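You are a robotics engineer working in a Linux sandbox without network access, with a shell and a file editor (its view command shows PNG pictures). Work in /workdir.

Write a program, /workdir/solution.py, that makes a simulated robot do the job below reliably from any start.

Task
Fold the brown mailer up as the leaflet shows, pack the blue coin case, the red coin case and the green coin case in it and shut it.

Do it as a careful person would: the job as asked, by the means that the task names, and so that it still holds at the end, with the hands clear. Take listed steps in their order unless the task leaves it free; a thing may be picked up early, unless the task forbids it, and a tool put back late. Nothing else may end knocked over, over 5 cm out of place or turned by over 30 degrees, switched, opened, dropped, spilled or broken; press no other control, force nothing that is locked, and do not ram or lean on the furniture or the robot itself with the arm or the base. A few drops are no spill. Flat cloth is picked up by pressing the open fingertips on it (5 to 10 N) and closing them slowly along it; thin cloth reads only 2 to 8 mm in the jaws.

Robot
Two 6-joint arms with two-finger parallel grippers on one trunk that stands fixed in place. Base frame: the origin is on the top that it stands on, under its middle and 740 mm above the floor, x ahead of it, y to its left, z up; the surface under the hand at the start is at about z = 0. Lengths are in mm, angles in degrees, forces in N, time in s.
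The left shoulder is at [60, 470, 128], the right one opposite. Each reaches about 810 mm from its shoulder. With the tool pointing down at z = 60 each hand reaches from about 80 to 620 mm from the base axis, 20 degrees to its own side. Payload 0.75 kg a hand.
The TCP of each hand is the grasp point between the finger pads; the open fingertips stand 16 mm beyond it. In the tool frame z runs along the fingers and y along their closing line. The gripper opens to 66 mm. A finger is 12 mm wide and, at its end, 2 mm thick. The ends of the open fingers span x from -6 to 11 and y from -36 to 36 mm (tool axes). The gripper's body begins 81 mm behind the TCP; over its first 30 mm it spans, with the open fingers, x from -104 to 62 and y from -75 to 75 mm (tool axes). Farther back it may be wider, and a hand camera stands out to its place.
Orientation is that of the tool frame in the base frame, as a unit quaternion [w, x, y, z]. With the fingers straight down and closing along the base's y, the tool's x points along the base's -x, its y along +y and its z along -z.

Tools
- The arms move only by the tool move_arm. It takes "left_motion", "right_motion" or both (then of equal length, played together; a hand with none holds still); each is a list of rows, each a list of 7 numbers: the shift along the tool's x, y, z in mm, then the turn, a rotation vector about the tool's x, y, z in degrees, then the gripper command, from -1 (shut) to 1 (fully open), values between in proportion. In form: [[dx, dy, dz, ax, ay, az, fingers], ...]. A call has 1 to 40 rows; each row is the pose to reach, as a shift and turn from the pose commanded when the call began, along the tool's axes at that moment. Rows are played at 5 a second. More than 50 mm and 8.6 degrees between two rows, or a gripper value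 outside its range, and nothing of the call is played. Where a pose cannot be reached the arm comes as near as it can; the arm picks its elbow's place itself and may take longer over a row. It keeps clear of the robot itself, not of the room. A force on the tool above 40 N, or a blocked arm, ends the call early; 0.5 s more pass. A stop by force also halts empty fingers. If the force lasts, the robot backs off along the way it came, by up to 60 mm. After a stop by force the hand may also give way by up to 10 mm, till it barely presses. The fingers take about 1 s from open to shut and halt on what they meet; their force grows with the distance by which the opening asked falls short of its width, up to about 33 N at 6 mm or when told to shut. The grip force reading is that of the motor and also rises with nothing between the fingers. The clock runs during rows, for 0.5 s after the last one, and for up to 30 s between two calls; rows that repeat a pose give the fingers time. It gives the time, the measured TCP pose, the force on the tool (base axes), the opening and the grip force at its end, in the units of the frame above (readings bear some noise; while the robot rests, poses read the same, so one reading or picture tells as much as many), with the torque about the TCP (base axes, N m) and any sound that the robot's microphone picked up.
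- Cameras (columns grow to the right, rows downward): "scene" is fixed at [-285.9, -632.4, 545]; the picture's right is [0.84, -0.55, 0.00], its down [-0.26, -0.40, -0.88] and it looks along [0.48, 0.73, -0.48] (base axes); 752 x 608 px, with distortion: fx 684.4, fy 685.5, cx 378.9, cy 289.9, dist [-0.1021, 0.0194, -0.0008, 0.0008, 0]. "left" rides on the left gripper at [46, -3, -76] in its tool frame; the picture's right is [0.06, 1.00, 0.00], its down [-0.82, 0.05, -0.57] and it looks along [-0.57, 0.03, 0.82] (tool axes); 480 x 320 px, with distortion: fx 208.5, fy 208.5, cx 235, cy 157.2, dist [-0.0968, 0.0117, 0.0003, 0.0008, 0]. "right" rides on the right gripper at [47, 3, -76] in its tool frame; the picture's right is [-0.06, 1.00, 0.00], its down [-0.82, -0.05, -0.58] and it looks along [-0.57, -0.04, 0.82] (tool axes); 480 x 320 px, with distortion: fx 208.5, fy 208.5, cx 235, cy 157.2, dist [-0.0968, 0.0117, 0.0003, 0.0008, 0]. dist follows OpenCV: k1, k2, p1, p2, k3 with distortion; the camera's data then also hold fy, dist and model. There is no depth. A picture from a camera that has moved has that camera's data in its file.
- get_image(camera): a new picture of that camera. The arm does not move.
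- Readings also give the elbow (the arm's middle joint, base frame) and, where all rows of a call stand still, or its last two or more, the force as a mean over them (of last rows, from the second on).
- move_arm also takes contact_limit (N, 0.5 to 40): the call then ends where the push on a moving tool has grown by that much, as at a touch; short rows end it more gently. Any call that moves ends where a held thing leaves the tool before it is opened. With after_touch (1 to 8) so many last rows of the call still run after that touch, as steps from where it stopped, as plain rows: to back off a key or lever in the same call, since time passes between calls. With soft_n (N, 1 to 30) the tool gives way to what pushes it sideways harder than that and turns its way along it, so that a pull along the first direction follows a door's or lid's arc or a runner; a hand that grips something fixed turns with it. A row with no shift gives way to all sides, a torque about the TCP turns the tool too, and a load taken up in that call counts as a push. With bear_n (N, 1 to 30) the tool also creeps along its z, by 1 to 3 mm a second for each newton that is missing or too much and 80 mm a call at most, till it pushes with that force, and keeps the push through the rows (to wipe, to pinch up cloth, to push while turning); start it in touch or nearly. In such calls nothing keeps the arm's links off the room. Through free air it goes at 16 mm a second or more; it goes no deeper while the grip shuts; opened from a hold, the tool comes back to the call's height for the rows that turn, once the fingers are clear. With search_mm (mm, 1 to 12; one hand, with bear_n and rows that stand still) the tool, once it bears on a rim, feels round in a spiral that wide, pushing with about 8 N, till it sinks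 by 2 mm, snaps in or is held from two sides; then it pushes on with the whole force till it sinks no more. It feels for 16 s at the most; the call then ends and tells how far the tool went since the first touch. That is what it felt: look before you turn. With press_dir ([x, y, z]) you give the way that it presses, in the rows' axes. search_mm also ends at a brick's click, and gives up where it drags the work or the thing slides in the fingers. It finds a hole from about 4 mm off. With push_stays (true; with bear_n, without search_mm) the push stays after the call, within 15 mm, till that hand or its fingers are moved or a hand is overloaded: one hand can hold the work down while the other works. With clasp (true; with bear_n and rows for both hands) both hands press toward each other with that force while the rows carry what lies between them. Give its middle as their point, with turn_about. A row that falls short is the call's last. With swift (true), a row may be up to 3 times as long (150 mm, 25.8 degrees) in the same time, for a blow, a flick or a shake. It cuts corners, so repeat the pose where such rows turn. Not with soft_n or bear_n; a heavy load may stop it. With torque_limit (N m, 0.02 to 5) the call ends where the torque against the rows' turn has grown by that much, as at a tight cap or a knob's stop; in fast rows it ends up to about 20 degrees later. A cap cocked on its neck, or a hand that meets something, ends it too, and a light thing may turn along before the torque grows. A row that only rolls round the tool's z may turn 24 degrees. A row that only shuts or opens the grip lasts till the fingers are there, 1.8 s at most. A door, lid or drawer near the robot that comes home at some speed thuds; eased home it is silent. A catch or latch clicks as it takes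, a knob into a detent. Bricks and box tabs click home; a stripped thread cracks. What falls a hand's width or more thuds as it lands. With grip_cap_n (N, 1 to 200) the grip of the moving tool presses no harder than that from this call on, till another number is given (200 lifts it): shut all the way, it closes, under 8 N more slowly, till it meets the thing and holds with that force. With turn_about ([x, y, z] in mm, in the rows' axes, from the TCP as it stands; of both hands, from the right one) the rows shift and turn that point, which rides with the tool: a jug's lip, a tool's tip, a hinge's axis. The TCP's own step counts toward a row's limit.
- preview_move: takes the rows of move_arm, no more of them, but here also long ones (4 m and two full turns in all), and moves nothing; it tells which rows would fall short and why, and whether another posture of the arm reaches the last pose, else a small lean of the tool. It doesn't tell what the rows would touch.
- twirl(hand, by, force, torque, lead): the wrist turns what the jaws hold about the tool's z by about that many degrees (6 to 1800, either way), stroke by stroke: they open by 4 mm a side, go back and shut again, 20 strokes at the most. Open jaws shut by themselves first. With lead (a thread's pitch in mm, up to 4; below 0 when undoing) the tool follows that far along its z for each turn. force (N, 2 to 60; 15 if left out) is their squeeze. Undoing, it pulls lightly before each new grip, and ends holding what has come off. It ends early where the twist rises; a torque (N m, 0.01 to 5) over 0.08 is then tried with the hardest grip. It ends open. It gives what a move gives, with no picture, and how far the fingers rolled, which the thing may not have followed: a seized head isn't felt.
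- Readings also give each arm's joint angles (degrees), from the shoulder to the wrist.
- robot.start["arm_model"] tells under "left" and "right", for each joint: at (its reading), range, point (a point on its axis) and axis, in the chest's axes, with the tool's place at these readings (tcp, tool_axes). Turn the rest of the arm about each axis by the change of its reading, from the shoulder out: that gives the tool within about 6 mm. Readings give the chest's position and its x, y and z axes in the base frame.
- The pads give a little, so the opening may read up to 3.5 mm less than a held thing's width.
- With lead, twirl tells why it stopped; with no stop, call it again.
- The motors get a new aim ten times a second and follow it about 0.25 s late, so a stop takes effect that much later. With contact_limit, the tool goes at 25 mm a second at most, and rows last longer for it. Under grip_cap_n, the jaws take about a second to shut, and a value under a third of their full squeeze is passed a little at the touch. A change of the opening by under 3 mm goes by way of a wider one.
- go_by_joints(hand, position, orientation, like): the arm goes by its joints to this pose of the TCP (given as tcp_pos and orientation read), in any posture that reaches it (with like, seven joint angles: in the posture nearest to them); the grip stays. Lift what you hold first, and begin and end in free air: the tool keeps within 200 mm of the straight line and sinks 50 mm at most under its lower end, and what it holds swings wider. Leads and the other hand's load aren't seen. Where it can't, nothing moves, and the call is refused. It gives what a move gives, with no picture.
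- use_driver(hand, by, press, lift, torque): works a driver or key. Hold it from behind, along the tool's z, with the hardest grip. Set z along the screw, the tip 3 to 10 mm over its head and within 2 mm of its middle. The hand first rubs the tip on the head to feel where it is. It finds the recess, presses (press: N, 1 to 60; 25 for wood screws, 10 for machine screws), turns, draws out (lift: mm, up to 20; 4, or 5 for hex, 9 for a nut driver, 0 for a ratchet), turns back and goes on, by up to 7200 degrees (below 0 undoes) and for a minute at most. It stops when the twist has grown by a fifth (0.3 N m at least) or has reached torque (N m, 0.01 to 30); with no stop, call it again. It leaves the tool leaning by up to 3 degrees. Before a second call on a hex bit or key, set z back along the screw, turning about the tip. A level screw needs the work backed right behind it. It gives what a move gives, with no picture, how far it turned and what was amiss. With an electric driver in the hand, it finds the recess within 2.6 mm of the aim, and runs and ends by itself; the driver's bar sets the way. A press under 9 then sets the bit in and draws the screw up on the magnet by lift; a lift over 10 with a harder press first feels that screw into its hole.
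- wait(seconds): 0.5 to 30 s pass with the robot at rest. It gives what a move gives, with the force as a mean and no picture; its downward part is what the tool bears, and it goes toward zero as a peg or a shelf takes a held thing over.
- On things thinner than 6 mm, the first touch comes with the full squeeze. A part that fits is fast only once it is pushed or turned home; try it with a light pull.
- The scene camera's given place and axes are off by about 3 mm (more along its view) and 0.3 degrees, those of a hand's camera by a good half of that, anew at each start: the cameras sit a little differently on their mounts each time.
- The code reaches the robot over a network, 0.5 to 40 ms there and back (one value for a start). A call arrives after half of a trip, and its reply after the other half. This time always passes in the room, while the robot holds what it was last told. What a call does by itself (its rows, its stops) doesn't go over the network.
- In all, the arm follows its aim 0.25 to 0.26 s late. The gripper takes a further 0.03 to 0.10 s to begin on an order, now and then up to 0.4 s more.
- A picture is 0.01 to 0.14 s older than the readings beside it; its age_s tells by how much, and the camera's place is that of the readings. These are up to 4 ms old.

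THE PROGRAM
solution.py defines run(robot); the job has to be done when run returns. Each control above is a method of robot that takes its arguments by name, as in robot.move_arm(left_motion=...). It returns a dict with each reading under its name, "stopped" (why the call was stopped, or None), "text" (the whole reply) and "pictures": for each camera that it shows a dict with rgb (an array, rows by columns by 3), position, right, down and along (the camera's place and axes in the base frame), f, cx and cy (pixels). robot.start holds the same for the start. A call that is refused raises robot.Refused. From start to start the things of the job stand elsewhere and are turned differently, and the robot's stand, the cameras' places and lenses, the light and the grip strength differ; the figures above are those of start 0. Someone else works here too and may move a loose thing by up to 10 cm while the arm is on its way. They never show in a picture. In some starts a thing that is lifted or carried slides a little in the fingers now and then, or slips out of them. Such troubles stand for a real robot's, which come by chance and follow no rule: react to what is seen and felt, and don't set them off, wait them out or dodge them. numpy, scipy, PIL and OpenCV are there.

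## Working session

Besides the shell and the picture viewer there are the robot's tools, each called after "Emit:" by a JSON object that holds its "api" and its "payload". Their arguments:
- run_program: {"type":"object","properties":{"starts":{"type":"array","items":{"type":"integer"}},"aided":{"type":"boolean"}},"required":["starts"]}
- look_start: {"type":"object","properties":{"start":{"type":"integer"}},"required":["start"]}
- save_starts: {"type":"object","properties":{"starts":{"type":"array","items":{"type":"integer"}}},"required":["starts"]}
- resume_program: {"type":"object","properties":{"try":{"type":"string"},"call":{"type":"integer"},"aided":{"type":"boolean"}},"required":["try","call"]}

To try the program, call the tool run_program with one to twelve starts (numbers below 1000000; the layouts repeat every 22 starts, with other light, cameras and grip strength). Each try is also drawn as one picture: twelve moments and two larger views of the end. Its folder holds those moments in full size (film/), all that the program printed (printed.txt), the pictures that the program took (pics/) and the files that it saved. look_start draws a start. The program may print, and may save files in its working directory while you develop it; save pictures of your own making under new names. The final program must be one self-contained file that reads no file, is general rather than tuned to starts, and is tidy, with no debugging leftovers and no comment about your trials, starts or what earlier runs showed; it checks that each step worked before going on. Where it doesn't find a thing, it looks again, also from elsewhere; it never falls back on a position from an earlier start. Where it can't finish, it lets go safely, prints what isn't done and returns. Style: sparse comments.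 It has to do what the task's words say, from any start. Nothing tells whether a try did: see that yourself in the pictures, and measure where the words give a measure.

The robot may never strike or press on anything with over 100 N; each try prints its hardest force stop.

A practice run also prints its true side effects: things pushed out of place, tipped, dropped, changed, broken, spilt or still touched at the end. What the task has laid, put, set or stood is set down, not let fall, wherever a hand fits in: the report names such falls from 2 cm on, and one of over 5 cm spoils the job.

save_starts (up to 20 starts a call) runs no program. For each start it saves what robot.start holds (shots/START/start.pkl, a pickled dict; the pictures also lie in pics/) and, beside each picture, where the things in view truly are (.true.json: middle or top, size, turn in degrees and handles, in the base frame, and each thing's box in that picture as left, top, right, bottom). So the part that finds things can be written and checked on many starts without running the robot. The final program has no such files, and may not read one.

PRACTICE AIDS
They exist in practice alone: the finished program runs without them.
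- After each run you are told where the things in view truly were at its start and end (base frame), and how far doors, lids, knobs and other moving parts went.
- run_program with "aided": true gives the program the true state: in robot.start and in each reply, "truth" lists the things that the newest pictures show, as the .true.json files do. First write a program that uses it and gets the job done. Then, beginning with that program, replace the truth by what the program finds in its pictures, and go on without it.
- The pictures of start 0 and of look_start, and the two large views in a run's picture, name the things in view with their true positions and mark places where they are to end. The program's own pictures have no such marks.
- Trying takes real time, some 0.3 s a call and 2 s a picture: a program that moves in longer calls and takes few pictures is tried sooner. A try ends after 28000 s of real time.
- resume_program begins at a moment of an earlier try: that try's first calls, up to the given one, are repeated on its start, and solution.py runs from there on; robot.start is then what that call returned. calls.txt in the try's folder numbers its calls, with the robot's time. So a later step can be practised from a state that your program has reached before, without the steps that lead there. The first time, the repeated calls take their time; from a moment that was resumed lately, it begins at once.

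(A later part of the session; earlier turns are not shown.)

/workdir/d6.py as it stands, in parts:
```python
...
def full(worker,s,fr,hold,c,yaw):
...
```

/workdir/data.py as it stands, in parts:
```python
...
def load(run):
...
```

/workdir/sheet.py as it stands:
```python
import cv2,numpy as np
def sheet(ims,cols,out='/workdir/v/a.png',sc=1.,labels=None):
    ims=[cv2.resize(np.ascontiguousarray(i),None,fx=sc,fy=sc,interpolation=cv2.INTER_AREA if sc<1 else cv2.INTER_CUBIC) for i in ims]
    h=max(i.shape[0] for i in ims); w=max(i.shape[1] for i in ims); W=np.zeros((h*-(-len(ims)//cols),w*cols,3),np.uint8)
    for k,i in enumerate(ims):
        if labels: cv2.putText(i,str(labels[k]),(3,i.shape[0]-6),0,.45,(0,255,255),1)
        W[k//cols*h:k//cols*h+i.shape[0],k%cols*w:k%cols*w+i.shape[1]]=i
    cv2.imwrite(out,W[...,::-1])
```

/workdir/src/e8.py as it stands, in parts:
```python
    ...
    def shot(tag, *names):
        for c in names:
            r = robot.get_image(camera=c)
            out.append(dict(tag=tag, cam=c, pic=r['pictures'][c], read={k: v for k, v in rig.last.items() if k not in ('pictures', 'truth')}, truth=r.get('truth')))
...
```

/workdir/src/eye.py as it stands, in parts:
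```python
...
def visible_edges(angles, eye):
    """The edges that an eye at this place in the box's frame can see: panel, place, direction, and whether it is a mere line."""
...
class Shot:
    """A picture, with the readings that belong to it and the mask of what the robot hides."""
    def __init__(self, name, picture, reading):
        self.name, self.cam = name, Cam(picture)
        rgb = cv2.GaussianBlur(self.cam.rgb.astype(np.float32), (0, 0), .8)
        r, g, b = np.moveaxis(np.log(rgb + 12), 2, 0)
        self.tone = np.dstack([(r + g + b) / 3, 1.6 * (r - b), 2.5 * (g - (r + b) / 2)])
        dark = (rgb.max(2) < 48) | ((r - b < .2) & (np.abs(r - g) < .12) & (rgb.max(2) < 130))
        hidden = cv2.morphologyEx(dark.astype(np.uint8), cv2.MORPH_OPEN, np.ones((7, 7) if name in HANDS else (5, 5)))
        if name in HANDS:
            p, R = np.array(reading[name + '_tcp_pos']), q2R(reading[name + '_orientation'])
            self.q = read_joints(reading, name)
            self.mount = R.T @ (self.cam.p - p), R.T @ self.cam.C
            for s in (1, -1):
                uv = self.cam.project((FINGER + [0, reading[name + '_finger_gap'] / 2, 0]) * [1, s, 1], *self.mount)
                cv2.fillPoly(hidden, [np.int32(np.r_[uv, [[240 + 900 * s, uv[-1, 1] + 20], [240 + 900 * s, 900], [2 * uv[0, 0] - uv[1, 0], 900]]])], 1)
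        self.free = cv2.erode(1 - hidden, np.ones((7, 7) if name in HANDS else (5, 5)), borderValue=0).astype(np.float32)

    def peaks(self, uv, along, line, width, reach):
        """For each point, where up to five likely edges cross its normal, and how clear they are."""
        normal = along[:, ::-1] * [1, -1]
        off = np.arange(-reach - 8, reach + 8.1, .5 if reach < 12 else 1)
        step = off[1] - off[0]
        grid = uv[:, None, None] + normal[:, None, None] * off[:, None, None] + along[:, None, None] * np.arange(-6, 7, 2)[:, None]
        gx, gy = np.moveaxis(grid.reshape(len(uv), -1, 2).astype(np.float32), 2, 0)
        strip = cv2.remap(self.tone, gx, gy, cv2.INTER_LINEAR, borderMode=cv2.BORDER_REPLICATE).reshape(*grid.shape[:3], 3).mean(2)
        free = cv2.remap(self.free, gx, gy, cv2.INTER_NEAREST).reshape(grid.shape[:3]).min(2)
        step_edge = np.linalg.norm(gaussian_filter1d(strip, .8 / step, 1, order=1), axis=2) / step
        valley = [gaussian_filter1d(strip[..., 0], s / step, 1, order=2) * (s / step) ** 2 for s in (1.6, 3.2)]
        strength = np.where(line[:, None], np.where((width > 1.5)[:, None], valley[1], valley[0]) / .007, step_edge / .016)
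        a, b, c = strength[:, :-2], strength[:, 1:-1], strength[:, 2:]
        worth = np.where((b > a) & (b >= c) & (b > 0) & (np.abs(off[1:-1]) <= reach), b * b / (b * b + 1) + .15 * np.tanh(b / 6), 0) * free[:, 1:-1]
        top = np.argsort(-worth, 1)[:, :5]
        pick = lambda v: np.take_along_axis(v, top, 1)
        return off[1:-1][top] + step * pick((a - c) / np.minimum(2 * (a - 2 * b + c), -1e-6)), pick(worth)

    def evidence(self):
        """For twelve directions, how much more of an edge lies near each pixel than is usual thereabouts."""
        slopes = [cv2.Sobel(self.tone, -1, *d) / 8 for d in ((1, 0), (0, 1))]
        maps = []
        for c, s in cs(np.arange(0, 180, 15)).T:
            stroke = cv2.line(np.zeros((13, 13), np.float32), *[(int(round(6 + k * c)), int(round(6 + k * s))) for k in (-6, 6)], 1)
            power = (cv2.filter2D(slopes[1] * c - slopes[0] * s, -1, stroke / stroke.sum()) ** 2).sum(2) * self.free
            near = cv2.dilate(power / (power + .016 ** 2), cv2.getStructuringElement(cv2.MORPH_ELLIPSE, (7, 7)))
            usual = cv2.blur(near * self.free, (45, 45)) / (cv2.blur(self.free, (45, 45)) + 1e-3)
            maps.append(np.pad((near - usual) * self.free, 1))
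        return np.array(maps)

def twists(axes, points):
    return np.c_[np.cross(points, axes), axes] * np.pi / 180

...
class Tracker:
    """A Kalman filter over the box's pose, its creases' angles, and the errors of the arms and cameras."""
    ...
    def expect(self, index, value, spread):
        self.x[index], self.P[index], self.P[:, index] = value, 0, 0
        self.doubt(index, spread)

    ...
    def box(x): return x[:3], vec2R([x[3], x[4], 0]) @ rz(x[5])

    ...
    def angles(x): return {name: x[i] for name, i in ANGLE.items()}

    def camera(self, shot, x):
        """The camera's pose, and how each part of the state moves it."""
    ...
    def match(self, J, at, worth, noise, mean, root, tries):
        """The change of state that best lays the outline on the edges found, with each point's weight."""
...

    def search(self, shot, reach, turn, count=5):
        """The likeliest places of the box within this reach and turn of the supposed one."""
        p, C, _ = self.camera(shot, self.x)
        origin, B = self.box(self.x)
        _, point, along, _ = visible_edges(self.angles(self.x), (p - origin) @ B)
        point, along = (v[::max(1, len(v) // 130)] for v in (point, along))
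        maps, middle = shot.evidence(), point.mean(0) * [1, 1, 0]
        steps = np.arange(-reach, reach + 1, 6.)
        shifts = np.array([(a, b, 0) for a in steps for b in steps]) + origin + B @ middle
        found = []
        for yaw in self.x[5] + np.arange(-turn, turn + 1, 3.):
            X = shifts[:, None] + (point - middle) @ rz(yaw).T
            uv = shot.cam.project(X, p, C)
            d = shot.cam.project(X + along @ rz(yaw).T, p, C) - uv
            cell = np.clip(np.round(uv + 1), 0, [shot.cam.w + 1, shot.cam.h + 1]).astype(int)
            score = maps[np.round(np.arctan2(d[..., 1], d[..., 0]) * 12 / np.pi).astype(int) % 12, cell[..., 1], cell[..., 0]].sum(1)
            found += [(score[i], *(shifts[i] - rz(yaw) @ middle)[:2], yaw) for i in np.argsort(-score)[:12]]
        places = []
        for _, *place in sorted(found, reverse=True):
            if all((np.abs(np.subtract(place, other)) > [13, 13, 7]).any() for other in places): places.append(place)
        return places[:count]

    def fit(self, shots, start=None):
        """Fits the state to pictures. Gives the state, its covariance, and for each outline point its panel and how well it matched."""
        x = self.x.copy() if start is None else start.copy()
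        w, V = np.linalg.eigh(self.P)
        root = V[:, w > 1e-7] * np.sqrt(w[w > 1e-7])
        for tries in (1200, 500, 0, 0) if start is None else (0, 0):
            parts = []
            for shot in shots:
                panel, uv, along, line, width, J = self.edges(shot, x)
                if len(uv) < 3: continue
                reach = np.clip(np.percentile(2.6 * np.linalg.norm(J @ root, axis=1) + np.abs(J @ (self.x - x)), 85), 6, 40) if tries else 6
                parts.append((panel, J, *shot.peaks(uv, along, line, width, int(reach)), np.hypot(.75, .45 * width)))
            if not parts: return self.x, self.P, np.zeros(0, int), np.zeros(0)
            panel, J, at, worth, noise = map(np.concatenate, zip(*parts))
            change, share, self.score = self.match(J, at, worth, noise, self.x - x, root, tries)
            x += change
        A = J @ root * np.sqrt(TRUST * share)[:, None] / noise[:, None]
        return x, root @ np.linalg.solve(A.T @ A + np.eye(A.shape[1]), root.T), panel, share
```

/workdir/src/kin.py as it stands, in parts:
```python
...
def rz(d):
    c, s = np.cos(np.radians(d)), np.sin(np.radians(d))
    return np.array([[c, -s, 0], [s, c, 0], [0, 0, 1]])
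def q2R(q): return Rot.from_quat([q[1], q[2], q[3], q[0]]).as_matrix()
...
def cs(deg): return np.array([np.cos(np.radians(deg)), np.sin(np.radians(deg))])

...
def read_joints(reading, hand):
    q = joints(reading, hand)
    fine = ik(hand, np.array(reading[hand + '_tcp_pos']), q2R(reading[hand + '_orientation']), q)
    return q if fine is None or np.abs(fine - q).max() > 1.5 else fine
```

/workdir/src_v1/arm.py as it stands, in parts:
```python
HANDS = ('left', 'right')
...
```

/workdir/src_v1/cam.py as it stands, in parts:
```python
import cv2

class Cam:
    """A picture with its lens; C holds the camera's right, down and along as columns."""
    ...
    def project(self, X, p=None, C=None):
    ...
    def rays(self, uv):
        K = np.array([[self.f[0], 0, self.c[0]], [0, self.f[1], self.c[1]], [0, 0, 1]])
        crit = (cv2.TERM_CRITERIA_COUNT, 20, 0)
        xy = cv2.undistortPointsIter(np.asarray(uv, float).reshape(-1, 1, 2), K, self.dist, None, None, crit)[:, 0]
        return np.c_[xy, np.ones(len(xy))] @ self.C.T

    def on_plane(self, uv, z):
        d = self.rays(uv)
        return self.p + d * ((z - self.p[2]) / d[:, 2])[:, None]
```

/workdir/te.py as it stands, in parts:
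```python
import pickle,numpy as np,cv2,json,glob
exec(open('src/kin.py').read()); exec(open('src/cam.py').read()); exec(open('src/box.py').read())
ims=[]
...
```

```bash
cd /workdir && cat > src/find.py <<'E'

CASES = {'blue': (84, 46), 'red': (60, 44), 'green': (44, 44)}
CASE_HEIGHT = 16

def coloured(rgb, colour):
    r, g, b = np.moveaxis(cv2.GaussianBlur(rgb.astype(np.float32), (0, 0), .7) + 6, 2, 0)
    if colour == 'blue': return (b > 1.08 * r) & (b > 1.1 * g)
    if colour == 'green': return (g > 1.06 * r) & (g > 1.17 * b)
    return (r > 1.65 * g) & (g - b < .25 * (r - g))

def find_cases(cam, hidden, colour, floor=4.):
    """Every patch of this colour that has the outline of its coin case, as x, y and the bearing of its length."""
    mask = cv2.morphologyEx((coloured(cam.rgb, colour) & ~hidden).astype(np.uint8), cv2.MORPH_CLOSE, np.ones((5, 5)))
    cut = cv2.dilate(hidden.astype(np.uint8), np.ones((7, 7)), borderValue=1)
    ways, (length, width) = cs(np.arange(0, 360, 10)), CASES[colour]
    corners = np.array([[a * length / 2, b * width / 2, floor + z] for a in (1, -1) for b in (1, -1) for z in (0, CASE_HEIGHT)])
    found = []
    for contour in cv2.findContours(cv2.morphologyEx(mask, cv2.MORPH_OPEN, np.ones((2, 2)), anchor=(0, 0)), cv2.RETR_EXTERNAL, cv2.CHAIN_APPROX_NONE)[0]:
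        uv = contour[:, 0]
        if len(uv) < 30 or cam.rays(uv + .5)[:, 2].max() > -.2: continue
        rim = cam.on_plane(uv + .5, floor + CASE_HEIGHT)[:, :2]
        middle, sides, yaw = cv2.minAreaRect(np.float32(rim))
        reach = rim @ ways
        free = cut[uv[:, 1], uv[:, 0]][reach.argmax(0)] == 0
        if not 25 < min(sides) < max(sides) + 1 < 150 or free.mean() < .6: continue
        def errors(x):
            X = corners @ rz(x[2]).T + [x[0], x[1], 0] - cam.p
            seen = (cam.p + X * ((floor + CASE_HEIGHT - cam.p[2]) / X[:, 2:]))[:, :2]
            return np.r_[((seen @ ways).max(0) + x[3] - reach.max(0))[free], x[3]]
        fit = min((least_squares(errors, [*middle, yaw + turn, 0], loss='soft_l1') for turn in (0, 90)), key=lambda f: f.cost)
        error = np.abs(fit.fun[:-1]).mean() + .4 * abs(fit.x[3] + 1)
        found.append((error, fit.x[:3]))
    return sorted(found, key=lambda f: f[0])
E
cat > s5.py <<'E'
from tv import *
from scipy.optimize import least_squares
exec(open('src/find.py').read())
import copy
PL=[0,1,5]
for n in '0,1,2,3,4,8,9,10,12,13,14,17'.split(','):
    D={(d['tag'] if d['cam']!='scene' else 'S'):d for d in pickle.load(open(f'runs/050_start{n}/survey.pkl','rb'))}
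    Tr={t['name']:t for d in D.values() for t in d['truth'] or []}
    m=Tr['brown mailer']; true=np.array([*m['centre'][:2],(m['yaw']+270)%360-180])
    T=Tracker(); S={k:Shot(d['cam'],d['pic'],d['read']) for k,d in D.items()}; T.expect(PL,true,[.3,.3,.3])
    for k in 'SCAGFDE':
        for h in HANDS: T.expect(PLAY[h],0,PLAY_SPREAD)
        x,P,panel,share=T.fit([S[k]])
        if len(share)>30 and share.mean()>.48: T.x,T.P=x,P
    for h in HANDS: T.expect(PLAY[h],0,PLAY_SPREAD)
    for k in 'SAFG':
        cam=copy.copy(S[k].cam); cam.p,cam.C,_=T.camera(S[k],T.x); line=f'{n:2} {k}'
        hid=np.zeros((cam.h,cam.w),bool)
        for c in CASES:
            t=Tr[c+' coin case']; f=find_cases(cam,hid,c); per=90 if c=='green' else 180
            d=np.array(t['centre'])-cam.p; line+=f' | {c[0]} {np.degrees(np.arctan2(np.hypot(*d[:2]),-d[2])):.0f}°'
            for e,x in f[:2]:
                if e<5: line+=f' e={e:.1f} {np.r_[x[:2]-t["centre"][:2],(x[2]-t["yaw"]+per/2)%per-per/2].round(0)}'
        print(line)
E
OMP_NUM_THREADS=1 python3 s5.py
```

```text
0  S | b 46° e=1.0 [0. 1. 1.] | r 47° e=1.7 [-1.  2.  1.] | g 49° e=1.3 [-1.  1. -0.]
0  A | b 53° | r 56° | g 58°
0  F | b 26° e=4.8 [ 2. -2. -3.] | r 15° e=3.0 [ 2.  4. -2.] | g 14°
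0  G | b 17° | r 6° e=2.3 [ 1.  2. -2.] | g 18° e=1.2 [ 1.  1. -1.]
1  S | b 66° | r 66° e=2.5 [ 1.  1. -2.] | g 66° e=2.7 [0. 1. 2.]
1  A | b 57° | r 53° | g 49° e=1.8 [-1. -1. -3.]
1  F | b 14° | r 18° e=2.1 [-1. -1. -3.] | g 29° e=2.7 [-3.  2. -3.]
1  G | b 10° e=4.7 [-3.  4. -4.] | r 9° | g 23°
2  S | b 59° | r 62° e=1.8 [-1.  1.  2.] | g 64° e=3.5 [-1. -1.  1.]
2  A | b 50° e=3.0 [-1.  5.  1.] | r 50° e=3.2 [-2.  4.  2.] | g 50° e=2.7 [-3.  2. -4.]
2  F | b 27° | r 15° | g 11°
2  G | b 22° | r 13° | g 20° e=1.5 [ 1. -1.  2.]
3  S | b 51° e=1.9 [1. 2. 1.] | r 53° e=1.5 [-0.  2.  1.] | g 55° e=2.7 [-1.  1. -1.]
3  A | b 50° e=3.6 [-2. -1.  2.] | r 50° | g 52° e=3.3 [-2. -1. -0.]
3  F | b 32° | r 20° | g 6°
3  G | b 28° | r 14° | g 10°
4  S | b 62° | r 61° e=3.8 [ 0. -2. -6.] | g 60° e=2.3 [ 1. -1.  0.]
4  A | b 43° e=1.8 [-2. -1.  0.] | r 50° e=2.7 [-2. -1. -0.] | g 55°
4  F | b 25° | r 12° | g 6°
4  G | b 27° | r 13° | g 9° e=2.3 [ 3. -1.  1.]
8  S | b 5° | r 7° e=4.7 [-11.   3.  86.] | g 11°
8  A | b 47° e=3.2 [-1.  0.  1.] | r 53° | g 57°
8  F | b 20° | r 12° | g 17°
8  G | b 21° | r 5° | g 12°
9  S | b 54° e=2.1 [0. 3. 2.] | r 55° e=1.9 [0. 2. 2.] | g 57° e=2.1 [-0.  2.  1.]
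9  A | b 50° e=2.1 [-0. -0.  2.] | r 50° e=2.9 [ 0.  1. -0.] | g 51° e=2.6 [ 1.  0. -0.]
9  F | b 27° e=1.5 [2. 0. 0.] | r 14° | g 8°
9  G | b 22° | r 13° | g 18° e=1.0 [3. 0. 0.]
10 S | b 26° | r 23° e=1.5 [2. 3. 0.] | g 21° e=1.5 [2. 2. 3.]
10 A | b 57° | r 52° | g 46° e=2.5 [-1.  1.  1.]
10 F | b 8° e=3.7 [ 5.  5. -5.] | r 7° | g 21°
10 G | b 15° e=1.0 [2. 0. 1.] | r 16° | g 27° e=4.1 [-3. -0.  1.]
12 S | b 50° | r 50° e=1.7 [-2. -2.  1.] | g 51° e=1.8 [-2. -2. -0.]
12 A | b 50° e=3.0 [1. 4. 1.] | r 50° e=2.9 [ 1.  4. -1.] | g 52° e=3.7 [-0.  6.  1.]
12 F | b 27° | r 14° | g 8°
12 G | b 21° | r 12° | g 18° e=1.9 [6. 0. 1.]
13 S | b 62° | r 62° e=4.0 [-3.  0.  2.] | g 61°
13 A | b 60° | r 57° | g 54°
13 F | b 20° | r 16° e=3.3 [-2.  4. -4.] | g 23° e=1.6 [-2.  0. -1.]
13 G | b 22° | r 10° | g 15°
14 S | b 57° | r 55° e=3.7 [10.  9.  5.] | g 52° e=2.6 [8. 9. 1.]
14 A | b 50° e=2.3 [-1.  1. -2.] | r 49° e=2.5 [-1.  1.  1.] | g 50° e=3.0 [-1.  0. -1.]
14 F | b 12° | r 18° | g 29° e=3.0 [-1.  1. -3.]
14 G | b 18° e=2.4 [ 2. -3.  0.] | r 15° | g 24°
17 S | b 52° e=1.6 [-1. -0.  1.] | r 52° e=1.6 [-1. -0. -1.] | g 51° e=4.1 [-1.  2.  3.]
17 A | b 57° | r 56° | g 56°
17 F | b 10° e=1.5 [-1.  2. -0.] | r 13° e=3.9 [-1.  5. -3.] | g 25° e=1.7 [-1.  1. -4.]
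17 G | b 19° e=1.1 [-1. -1. -0.] | r 7° e=1.7 [-0.  2. -1.] | g 16° e=1.2 [-1. -1. -2.]
```

```bash
cd /workdir && cat > s6.py <<'E'
from tv import *
exec(open('src/find.py').read())
ims=[];labs=[]
for n,k in [(2,'S'),(4,'S'),(12,'S'),(10,'S'),(2,'F'),(3,'F'),(9,'G'),(12,'F'),(14,'G'),(4,'G'),(8,'F'),(13,'G')]:
    D={(d['tag'] if d['cam']!='scene' else 'S'):d for d in pickle.load(open(f'runs/050_start{n}/survey.pkl','rb'))}
    T={t['name']:t for d in D.values() for t in d['truth'] or []}
    c=Cam(D[k]['pic']); uv=c.project(np.array(T['red coin case']['centre'])).astype(int)
    m=np.dstack([coloured(c.rgb,x) for x in ('red','green','blue')]).astype(np.uint8)*255
    for I in (c.rgb,m):
        im=np.pad(I,((200,200),(200,200),(0,0))); u,v=np.clip(uv,0,[c.w,c.h])+200
        ims.append(im[v-90:v+90,u-115:u+115]); labs.append(f'{n}{k}')
    t=T['blue coin case']; P=np.array([[a,b,8] for a in (-30,0,30) for b in (-17,17)])@rz(t['yaw']).T+t['centre']; uv=np.clip(c.project(P).astype(int),0,[c.w-1,c.h-1])
    print(n,k,c.rgb[uv[:,1],uv[:,0]].tolist())
sheet(ims,6,labels=labs,sc=1.3)
E
python3 s6.py
```

```text
2 S [[109, 61, 38], [106, 95, 88], [109, 61, 37], [97, 87, 82], [93, 63, 63], [97, 89, 84]]
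4 S [[91, 83, 80], [115, 103, 103], [75, 67, 64], [96, 89, 108], [84, 75, 72], [117, 105, 109]]
12 S [[21, 15, 9], [22, 15, 11], [23, 17, 10], [22, 16, 11], [23, 15, 11], [21, 15, 11]]
10 S [[84, 79, 80], [87, 85, 100], [91, 85, 87], [70, 72, 98], [73, 66, 60], [63, 55, 47]]
2 F [[176, 167, 162], [120, 111, 100], [139, 130, 128], [128, 117, 106], [132, 129, 130], [121, 111, 101]]
3 F [[92, 72, 57], [158, 106, 106], [108, 95, 87], [142, 98, 103], [134, 118, 110], [122, 107, 100]]
9 G [[122, 117, 134], [166, 149, 139], [103, 95, 114], [202, 181, 170], [40, 30, 24], [130, 121, 135]]
12 F [[181, 135, 89], [97, 87, 81], [199, 152, 103], [108, 78, 76], [196, 149, 101], [95, 72, 81]]
14 G [[154, 95, 71], [32, 29, 41], [163, 110, 87], [79, 72, 74], [161, 99, 73], [109, 103, 102]]
4 G [[121, 110, 109], [120, 112, 124], [119, 108, 109], [156, 147, 151], [123, 110, 109], [192, 176, 174]]
8 F [[228, 153, 122], [225, 205, 197], [250, 186, 156], [255, 255, 255], [235, 201, 190], [235, 212, 198]]
13 G [[238, 226, 201], [70, 65, 65], [136, 109, 117], [230, 216, 195], [96, 96, 121], [112, 108, 128]]
```

View /workdir/v/a.png

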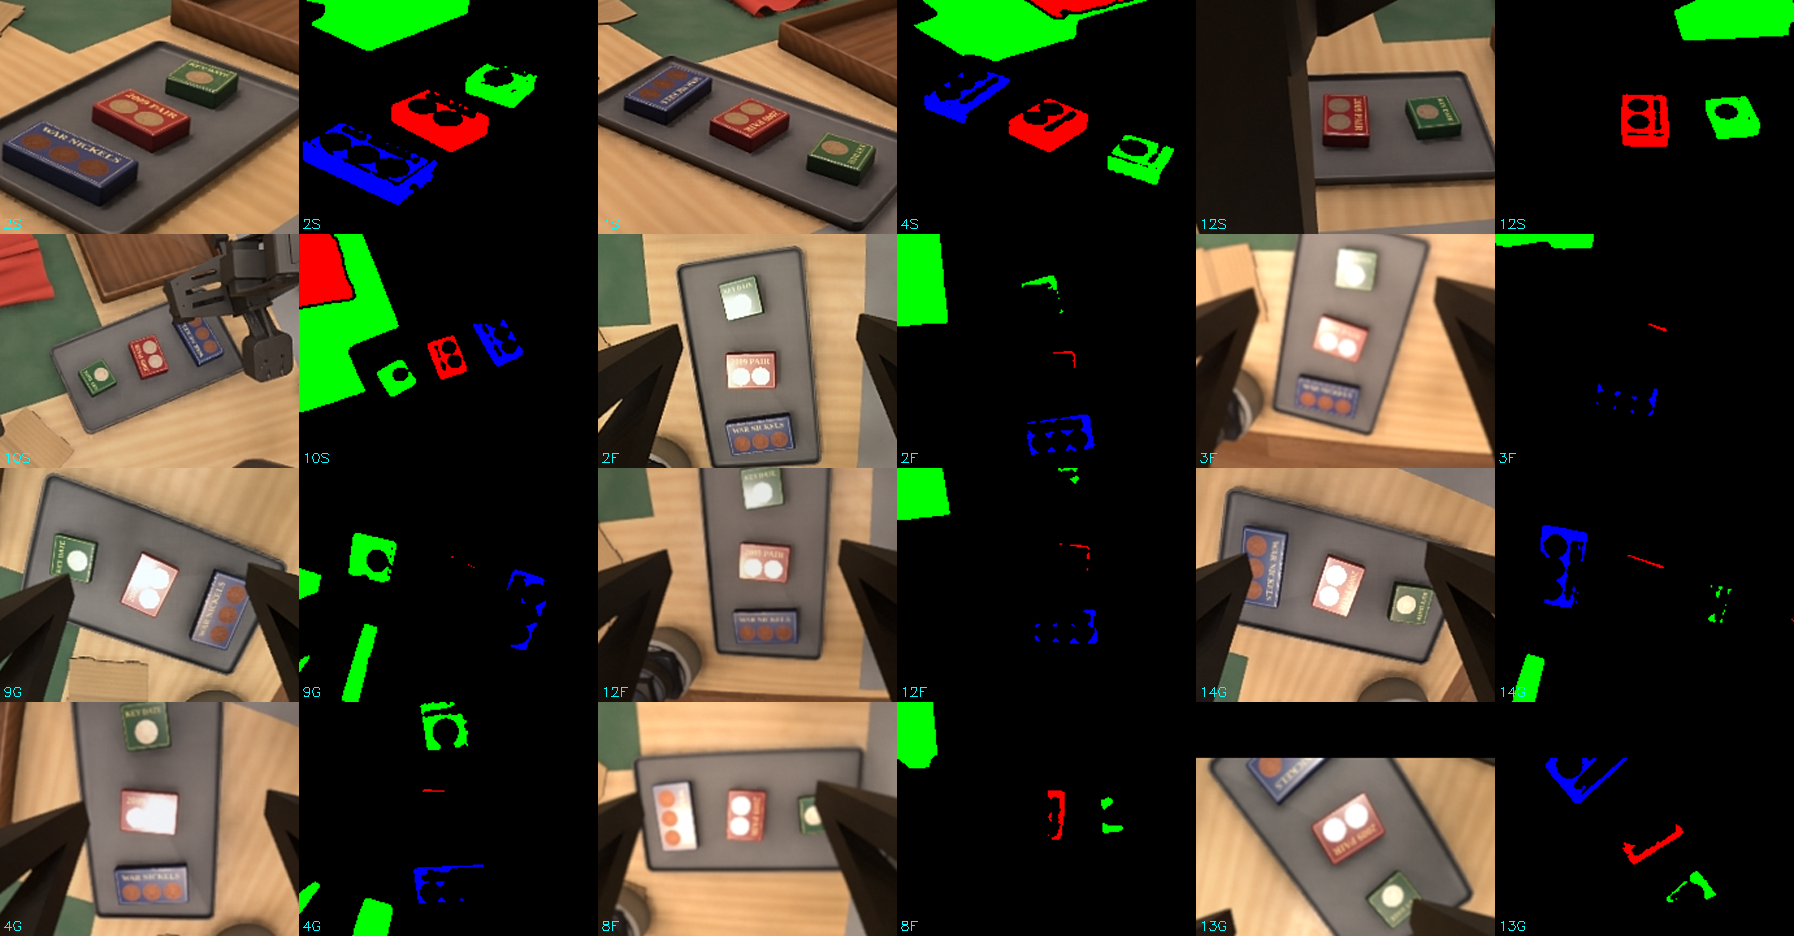

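```bash
cd /workdir && python3 - <<'E'
s=open('src/eye.py').read()
a=s.index("        dark = (rgb.max(2) < 48)"); b=s.index("    def peaks(")
s=s[:a]+'''        dark = (rgb.max(2) < 48) | ((r - b < .2) & (np.abs(r - g) < .12) & (rgb.max(2) < 130))
        block, fingers = np.ones((7, 7) if name in HANDS else (5, 5)), np.zeros(dark.shape, np.uint8)
        if name in HANDS:
            p, R = np.array(reading[name + '_tcp_pos']), q2R(reading[name + '_orientation'])
            self.q = read_joints(reading, name)
            self.mount = R.T @ (self.cam.p - p), R.T @ self.cam.C
            for s in (1, -1):
                uv = self.cam.project((FINGER + [0, reading[name + '_finger_gap'] / 2, 0]) * [1, s, 1], *self.mount)
                cv2.fillPoly(fingers, [np.int32(np.r_[uv, [[240 + 900 * s, uv[-1, 1] + 20], [240 + 900 * s, 900], [2 * uv[0, 0] - uv[1, 0], 900]]])], 1)
        self.unhidden, self.free = (cv2.erode(1 - hidden, block, borderValue=0).astype(np.float32)
                                    for hidden in (fingers, fingers | cv2.morphologyEx(dark.astype(np.uint8), cv2.MORPH_OPEN, block)))

'''+s[b:]
a=s.index("    def evidence(self):"); b=s.index("def twists(")
s=s[:a]+'''    def edginess(self, level):
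        """For twelve directions, how clear an edge runs through each pixel."""
        slopes = [cv2.Sobel(self.tone, -1, *d) / 8 for d in ((1, 0), (0, 1))]
        for c, s in cs(np.arange(0, 180, 15)).T:
            stroke = cv2.line(np.zeros((13, 13), np.float32), *[(int(round(6 + k * c)), int(round(6 + k * s))) for k in (-6, 6)], 1)
            power = (cv2.filter2D(slopes[1] * c - slopes[0] * s, -1, stroke / stroke.sum()) ** 2).sum(2)
            yield power / (power + level ** 2)

def scan(cam, maps, point, along, middle, yaw, steps, turns):
    """Scores an outline on a picture's edge maps at a grid of places. Gives score, x, y and yaw, the best first."""
    maps = np.pad(maps, ((0, 0), (1, 1), (1, 1)))
    shifts = np.array([(middle[0] + a, middle[1] + b, 0) for a in steps for b in steps])
    found = []
    for turn in yaw + turns:
        X = shifts[:, None] + point @ rz(turn).T
        uv = cam.project(X)
        d = cam.project(X + along @ rz(turn).T) - uv
        cell = np.clip(np.round(uv + 1), 0, [cam.w + 1, cam.h + 1]).astype(int)
        score = maps[np.round(np.arctan2(d[..., 1], d[..., 0]) * 12 / np.pi).astype(int) % 12, cell[..., 1], cell[..., 0]].mean(1)
        found += [(score[i], *shifts[i, :2], turn) for i in np.argsort(-score)[:12]]
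    return np.array(sorted(found, reverse=True))

'''+s[b:]
a=s.index("    def search(self"); b=s.index("    def fit(")
s=s[:a]+'''    def placed(self, shot):
        """The picture's camera, put where it most likely stood."""
        cam = copy.copy(shot.cam)
        cam.p, cam.C, _ = self.camera(shot, self.x)
        return cam

    def search(self, shot, reach, turn):
        """The likeliest places of the box within this reach and turn of the supposed one."""
        cam, (origin, B) = self.placed(shot), self.box(self.x)
        _, point, along, _ = visible_edges(self.angles(self.x), (cam.p - origin) @ B)
        point, along = (v[::max(1, len(v) // 130)] for v in (point, along))
        middle, maps = point.mean(0) * [1, 1, 0], []
        for edge in shot.edginess(.016):
            near = cv2.dilate(edge * shot.free, cv2.getStructuringElement(cv2.MORPH_ELLIPSE, (7, 7))) * shot.free
            maps.append((near - cv2.blur(near, (45, 45)) / (cv2.blur(shot.free, (45, 45)) + 1e-3)) * shot.free)
        places = []
        for _, *place in scan(cam, maps, point - middle, along, origin + B @ middle, self.x[5], np.arange(-reach, reach + 1, 6.), np.arange(-turn, turn + 1, 3.)):
            if len(places) < 5 and all((np.abs(np.subtract(place, other)) > [13, 13, 7]).any() for other in places): places.append(place)
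        return [np.r_[place[:2] - (rz(place[2]) @ middle)[:2], place[2]] for place in places]

'''+s[b:]
open('src/eye.py','w').write(s)
s=open('src/cam.py').read().replace("import cv2","import copy\nimport cv2"); open('src/cam.py','w').write(s)
E
cat > src/find.py <<'E'

CASES = {'blue': (84, 46), 'red': (60, 44), 'green': (44, 44)}
CASE_HEIGHT = 16

def coloured(rgb, colour):
    r, g, b = np.moveaxis(cv2.GaussianBlur(rgb.astype(np.float32), (0, 0), .7) + 6, 2, 0)
    if colour == 'blue': return (b > 1.03 * r) & (b > 1.05 * g)
    if colour == 'green': return (g > r) & (g > 1.13 * b)
    return (r > 1.45 * g) & (g - b < .27 * (r - g))

def sample(cam, image, points):
    uv = cam.project(points).astype(np.float32)
    return cv2.remap(image.astype(np.float32), uv[..., 0], uv[..., 1], cv2.INTER_LINEAR)

def colour_spots(cam, mask, z):
    """Places on a level plane where a patch of colour about as large as a coin case lies."""
    grid = np.stack([*np.meshgrid(np.arange(-90, 460, 3.), np.arange(-480, 400, 3.)), np.full((294, 184), z)], 2)
    plan, r = sample(cam, mask, grid), 3 * np.hypot(*np.mgrid[-22:23, -22:23])
    disc, ring = r < 27, (r > 54) & (r < 66)
    lump = cv2.filter2D(plan, -1, disc / disc.sum() - 2.5 * ring / ring.sum())
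    top = (lump == cv2.dilate(lump, np.ones((19, 19)))) & (lump > .05)
    return grid[top][np.argsort(-lump[top])[:3], :2]

def case_outline(colour, floor, view):
    """Points and directions along the edges of a case that show to an eye in this direction."""
    half, parts = np.array(CASES[colour]) / 2, []
    for out in cs(np.arange(0, 360, 90)).T:
        along = np.array([-out[1], out[0]])
        for z in [CASE_HEIGHT] + [0] * bool(view[:2] @ out > .15 * view[2]):
            parts += [[*(out + t * along) * half, floor + z, *along, 0] for t in np.linspace(-.8, .8, 9)]
    return np.split(np.array(parts), 2, 1)

def find_case(shot, cam, colour, floor, near=None):
    """The place and bearing of a coin case, and how well its edges and its colour match."""
    masks = {c: coloured(cam.rgb, c) * shot.unhidden for c in CASES}
    maps = np.array([np.where(shot.unhidden > 0, edge, .3) for edge in shot.edginess(.06)])
    fits = []
    for spot in colour_spots(cam, masks[colour], floor + 12) if near is None else [near[:2]]:
        turns = np.arange(0, 360, 30.) if near is None else near[2] + np.array([0.])
        def scanned(place, steps, turns):
            outline = case_outline(colour, floor, (cam.p - [*place[:2], floor]) @ rz(place[2]))
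            return scan(cam, maps, *outline, place, place[2], steps, turns)[0]
        best = max((scanned([*spot, yaw], np.arange(-22, 23, 2.), np.arange(-12, 15, 6.)) for yaw in turns[:6]), key=lambda f: f[0])
        score, *place = scanned(best[1:], np.arange(-3, 3.1, .5), np.arange(-5, 5.1, 1))
        top = np.stack([*np.meshgrid(*[np.linspace(-k, k, 20) / 2 for k in CASES[colour]]), np.full((20, 20), floor + 10)], 2)
        shares = {c: sample(cam, masks[c], top @ rz(place[2]).T + [*place[:2], 0]).mean() for c in CASES}
        fits.append((score, shares.pop(colour) - max(shares.values()), np.array(place)))
    return max(fits, key=lambda f: f[0] + min(f[1], .2), default=(0, 0, None))
E
python3 - <<'E'
s=open('/workdir/s5.py').read()
a=s.index("        hid=np.zeros"); 
s=s[:a]+'''        for c in CASES:
            t=Tr[c+' coin case']; t0=time.time(); e,sh,x=find_case(S[k],cam,c,4); per=90 if c=='green' else 180
            d=np.array(t['centre'])-cam.p; line+=f' | {c[0]} {np.degrees(np.arctan2(np.hypot(*d[:2]),-d[2])):.0f}°'
            err=lambda x:np.r_[x[:2]-t["centre"][:2],(x[2]-t["yaw"]+per/2)%per-per/2].round(0).astype(int).tolist()
            if x is not None: line+=f' {e:.2f} {sh:.2f} {err(x)}'
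            if k in 'FG':
                e,sh,x=find_case(S[k],cam,c,4,np.r_[t['centre'][:2],t['yaw']]+[5,-4,3]); line+=f' N {e:.2f} {err(x)}'
        print(line.replace(', ',','))
print(time.time()-t0)
'''
open('/workdir/s5.py','w').write(s.replace("'SAFG'","'SFG'"))
E
OMP_NUM_THREADS=1 python3 s5.py
```

```text
0  S | b 46° 0.84 0.64 [0,0,0] | r 47° 0.95 0.60 [-1,0,2] | g 49° 0.90 0.81 [-1,0,2]
0  F | b 26° 0.87 0.48 [0,0,1] N 0.87 [0,0,1] | r 15° 0.76 0.36 [0,3,0] N 0.76 [0,3,0] | g 14° 0.90 0.34 [0,1,1] N 0.90 [0,1,1]
0  G | b 17° 0.83 0.27 [0,0,-1] N 0.83 [0,0,-1] | r 6° 0.96 0.58 [1,1,1] N 0.96 [1,1,1] | g 18° 0.68 0.57 [0,2,-2] N 0.68 [0,2,-2]
1  S | b 66° 0.69 0.27 [-48,-14,88] | r 66° 0.95 0.63 [0,0,-1] | g 66° 0.89 0.77 [0,0,-1]
1  F | b 14° 0.69 0.31 [-4,0,-2] N 0.69 [-4,0,-2] | r 18° 0.96 0.59 [-3,0,1] N 0.96 [-3,0,1] | g 29° 0.89 0.75 [-2,2,-2] N 0.89 [-2,2,-2]
1  G | b 10° 0.90 0.39 [-4,2,0] N 0.90 [-4,2,0] | r 9° 0.94 0.46 [-4,0,-2] N 0.94 [-4,0,-2] | g 23° 0.88 0.43 [-4,2,0] N 0.88 [-4,2,0]
2  S | b 59° 0.83 0.53 [-1,0,0] | r 62° 0.95 0.60 [0,0,0] | g 64° 0.90 0.76 [-2,-1,0]
2  F | b 27° 0.72 0.35 [2,-5,1] N 0.87 [1,0,0] | r 15° 0.62 0.23 [160,-336,4] N 0.94 [0,-1,-1] | g 11° 0.86 0.45 [2,-2,0] N 0.86 [2,-2,0]
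2  G | b 22° N 0.60 [0,-2,4] | r 13° 0.49 0.00 [-22,-54,-87] N 0.90 [0,0,0] | g 20° 0.81 0.68 [0,0,1] N 0.81 [0,0,1]
3  S | b 51° 0.69 0.50 [-2,-10,0] | r 53° 0.96 0.64 [0,1,1] | g 55° 0.90 0.78 [-2,0,2]
3  F | b 32° 0.69 0.06 [-4,-24,0] N 0.82 [0,2,-1] | r 20° 0.86 0.14 [-2,1,0] N 0.86 [-2,1,0] | g 6° 0.79 0.12 [0,2,1] N 0.79 [0,2,1]
3  G | b 28° 0.59 0.02 [-16,32,-6] N 0.62 [0,1,0] | r 14° 0.58 0.94 [296,119,-75] N 0.86 [0,1,2] | g 10° 0.78 0.32 [2,1,2] N 0.78 [2,1,2]
4  S | b 62° 0.82 0.24 [-26,6,-2] | r 61° 0.96 0.62 [1,0,0] | g 60° 0.90 0.76 [0,-1,-1]
4  F | b 25° N 0.71 [4,0,1] | r 12° 0.41 0.20 [135,-328,-89] N 0.88 [2,-1,0] | g 6° 0.71 0.58 [2,2,-2] N 0.71 [2,2,-2]
4  G | b 27° 0.83 0.26 [2,-2,-1] N 0.82 [3,-1,2] | r 13° 0.91 0.11 [4,-2,0] N 0.91 [4,-2,0] | g 9° 0.82 0.66 [1,0,-1] N 0.82 [1,0,-1]
8  S | b 5° 0.84 0.06 [0,0,-1] | r 7° 0.88 0.46 [-10,-6,-89] | g 11° 0.70 0.67 [286,667,11]
8  F | b 20° N 0.80 [-1,-1,-1] | r 12° 0.90 0.33 [0,-1,2] N 0.90 [0,-1,2] | g 17° 0.51 0.87 [78,232,-19] N 0.53 [1,0,0]
8  G | b 21° 0.61 0.07 [8,-1,0] N 0.81 [1,-2,-1] | r 5° 0.92 0.39 [0,-2,0] N 0.92 [0,-2,0] | g 12° 0.81 0.31 [0,-1,-2] N 0.81 [0,-1,-2]
9  S | b 54° 0.80 0.53 [-2,-24,-6] | r 55° 0.96 0.69 [0,0,0] | g 57° 0.92 0.81 [-1,0,-2]
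9  F | b 27° 0.88 0.56 [1,-2,1] N 0.88 [1,-2,1] | r 14° 0.92 0.15 [1,-2,1] N 0.92 [1,-2,1] | g 8° 0.55 0.96 [72,60,-6] N 0.84 [2,0,1]
9  G | b 22° 0.67 0.11 [-1,26,-1] N 0.72 [2,-2,1] | r 13° 0.71 0.97 [320,116,3] N 0.90 [0,2,-1] | g 18° 0.78 0.52 [2,1,-1] N 0.78 [2,1,-1]
10 S | b 26° 0.80 0.48 [2,2,-1] | r 23° 0.96 0.71 [0,2,-1] | g 21° 0.91 0.83 [0,1,-1]
10 F | b 8° 0.73 0.37 [2,3,0] N 0.73 [2,3,0] | r 7° 0.36 0.14 [178,335,82] N 0.88 [2,0,-1] | g 21° 0.82 0.74 [0,1,1] N 0.82 [0,1,1]
10 G | b 15° 0.81 0.52 [2,0,2] N 0.81 [2,0,2] | r 16° 0.89 0.36 [2,0,1] N 0.89 [2,0,1] | g 27° 0.64 0.42 [0,0,-1] N 0.64 [0,0,-1]
12 S | b 50° | r 50° 0.97 0.71 [-1,-4,1] | g 51° 0.92 0.83 [-2,-4,-2]
12 F | b 27° 0.78 0.14 [3,-2,3] N 0.86 [3,2,0] | r 14° 0.92 0.19 [3,0,-1] N 0.92 [3,0,-1] | g 8° 0.83 0.41 [4,2,-2] N 0.83 [4,2,-2]
12 G | b 21° 0.81 0.02 [6,0,-1] N 0.81 [6,0,-1] | r 12° 0.49 0.06 [4,-8,5] N 0.90 [4,0,1] | g 18° 0.83 0.67 [5,1,0] N 0.83 [5,1,0]
13 S | b 62° 0.68 0.22 [0,18,-25] | r 62° 0.95 0.55 [-2,-2,0] | g 61° 0.91 0.72 [-2,-2,-1]
13 F | b 20° 0.67 0.04 [17,26,3] N 0.72 [-4,-2,-2] | r 16° 0.74 0.34 [-2,2,-3] N 0.74 [-2,2,-3] | g 23° 0.86 0.79 [-2,0,0] N 0.86 [-2,0,0]
13 G | b 22° 0.49 0.21 [25,5,-86] N 0.54 [-2,2,-2] | r 10° 0.64 0.55 [322,218,-37] N 0.92 [-2,2,-1] | g 15° 0.71 0.49 [-2,0,0] N 0.71 [-2,0,0]
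14 S | b 57° 0.88 0.36 [9,8,4] | r 55° 0.96 0.56 [10,8,-1] | g 52° 0.91 0.75 [7,8,0]
14 F | b 12° 0.67 0.07 [26,-30,-1] N 0.85 [0,0,-1] | r 18° 0.51 0.23 [176,-338,14] N 0.95 [0,0,0] | g 29° 0.90 0.71 [0,0,1] N 0.90 [0,0,1]
14 G | b 18° 0.65 0.09 [26,-30,-5] N 0.75 [1,1,0] | r 15° 0.92 0.07 [1,0,-1] N 0.92 [1,0,-1] | g 24° 0.60 0.30 [411,128,16] N 0.78 [0,0,1]
17 S | b 52° 0.77 0.52 [0,-26,-7] | r 52° 0.97 0.65 [0,0,0] | g 51° 0.72 0.66 [-2,-2,-2]
17 F | b 10° 0.75 0.49 [-2,2,-3] N 0.75 [-2,2,0] | r 13° 0.76 0.40 [0,4,0] N 0.79 [0,2,-1] | g 25° 0.89 0.76 [-2,1,-2] N 0.89 [-2,1,-2]
17 G | b 19° 0.85 0.53 [-2,0,0] N 0.85 [-2,0,0] | r 7° 0.95 0.55 [-1,0,0] N 0.95 [-1,0,0] | g 16° 0.89 0.76 [-2,0,1] N 0.89 [-2,0,1]
0.903167724609375
```

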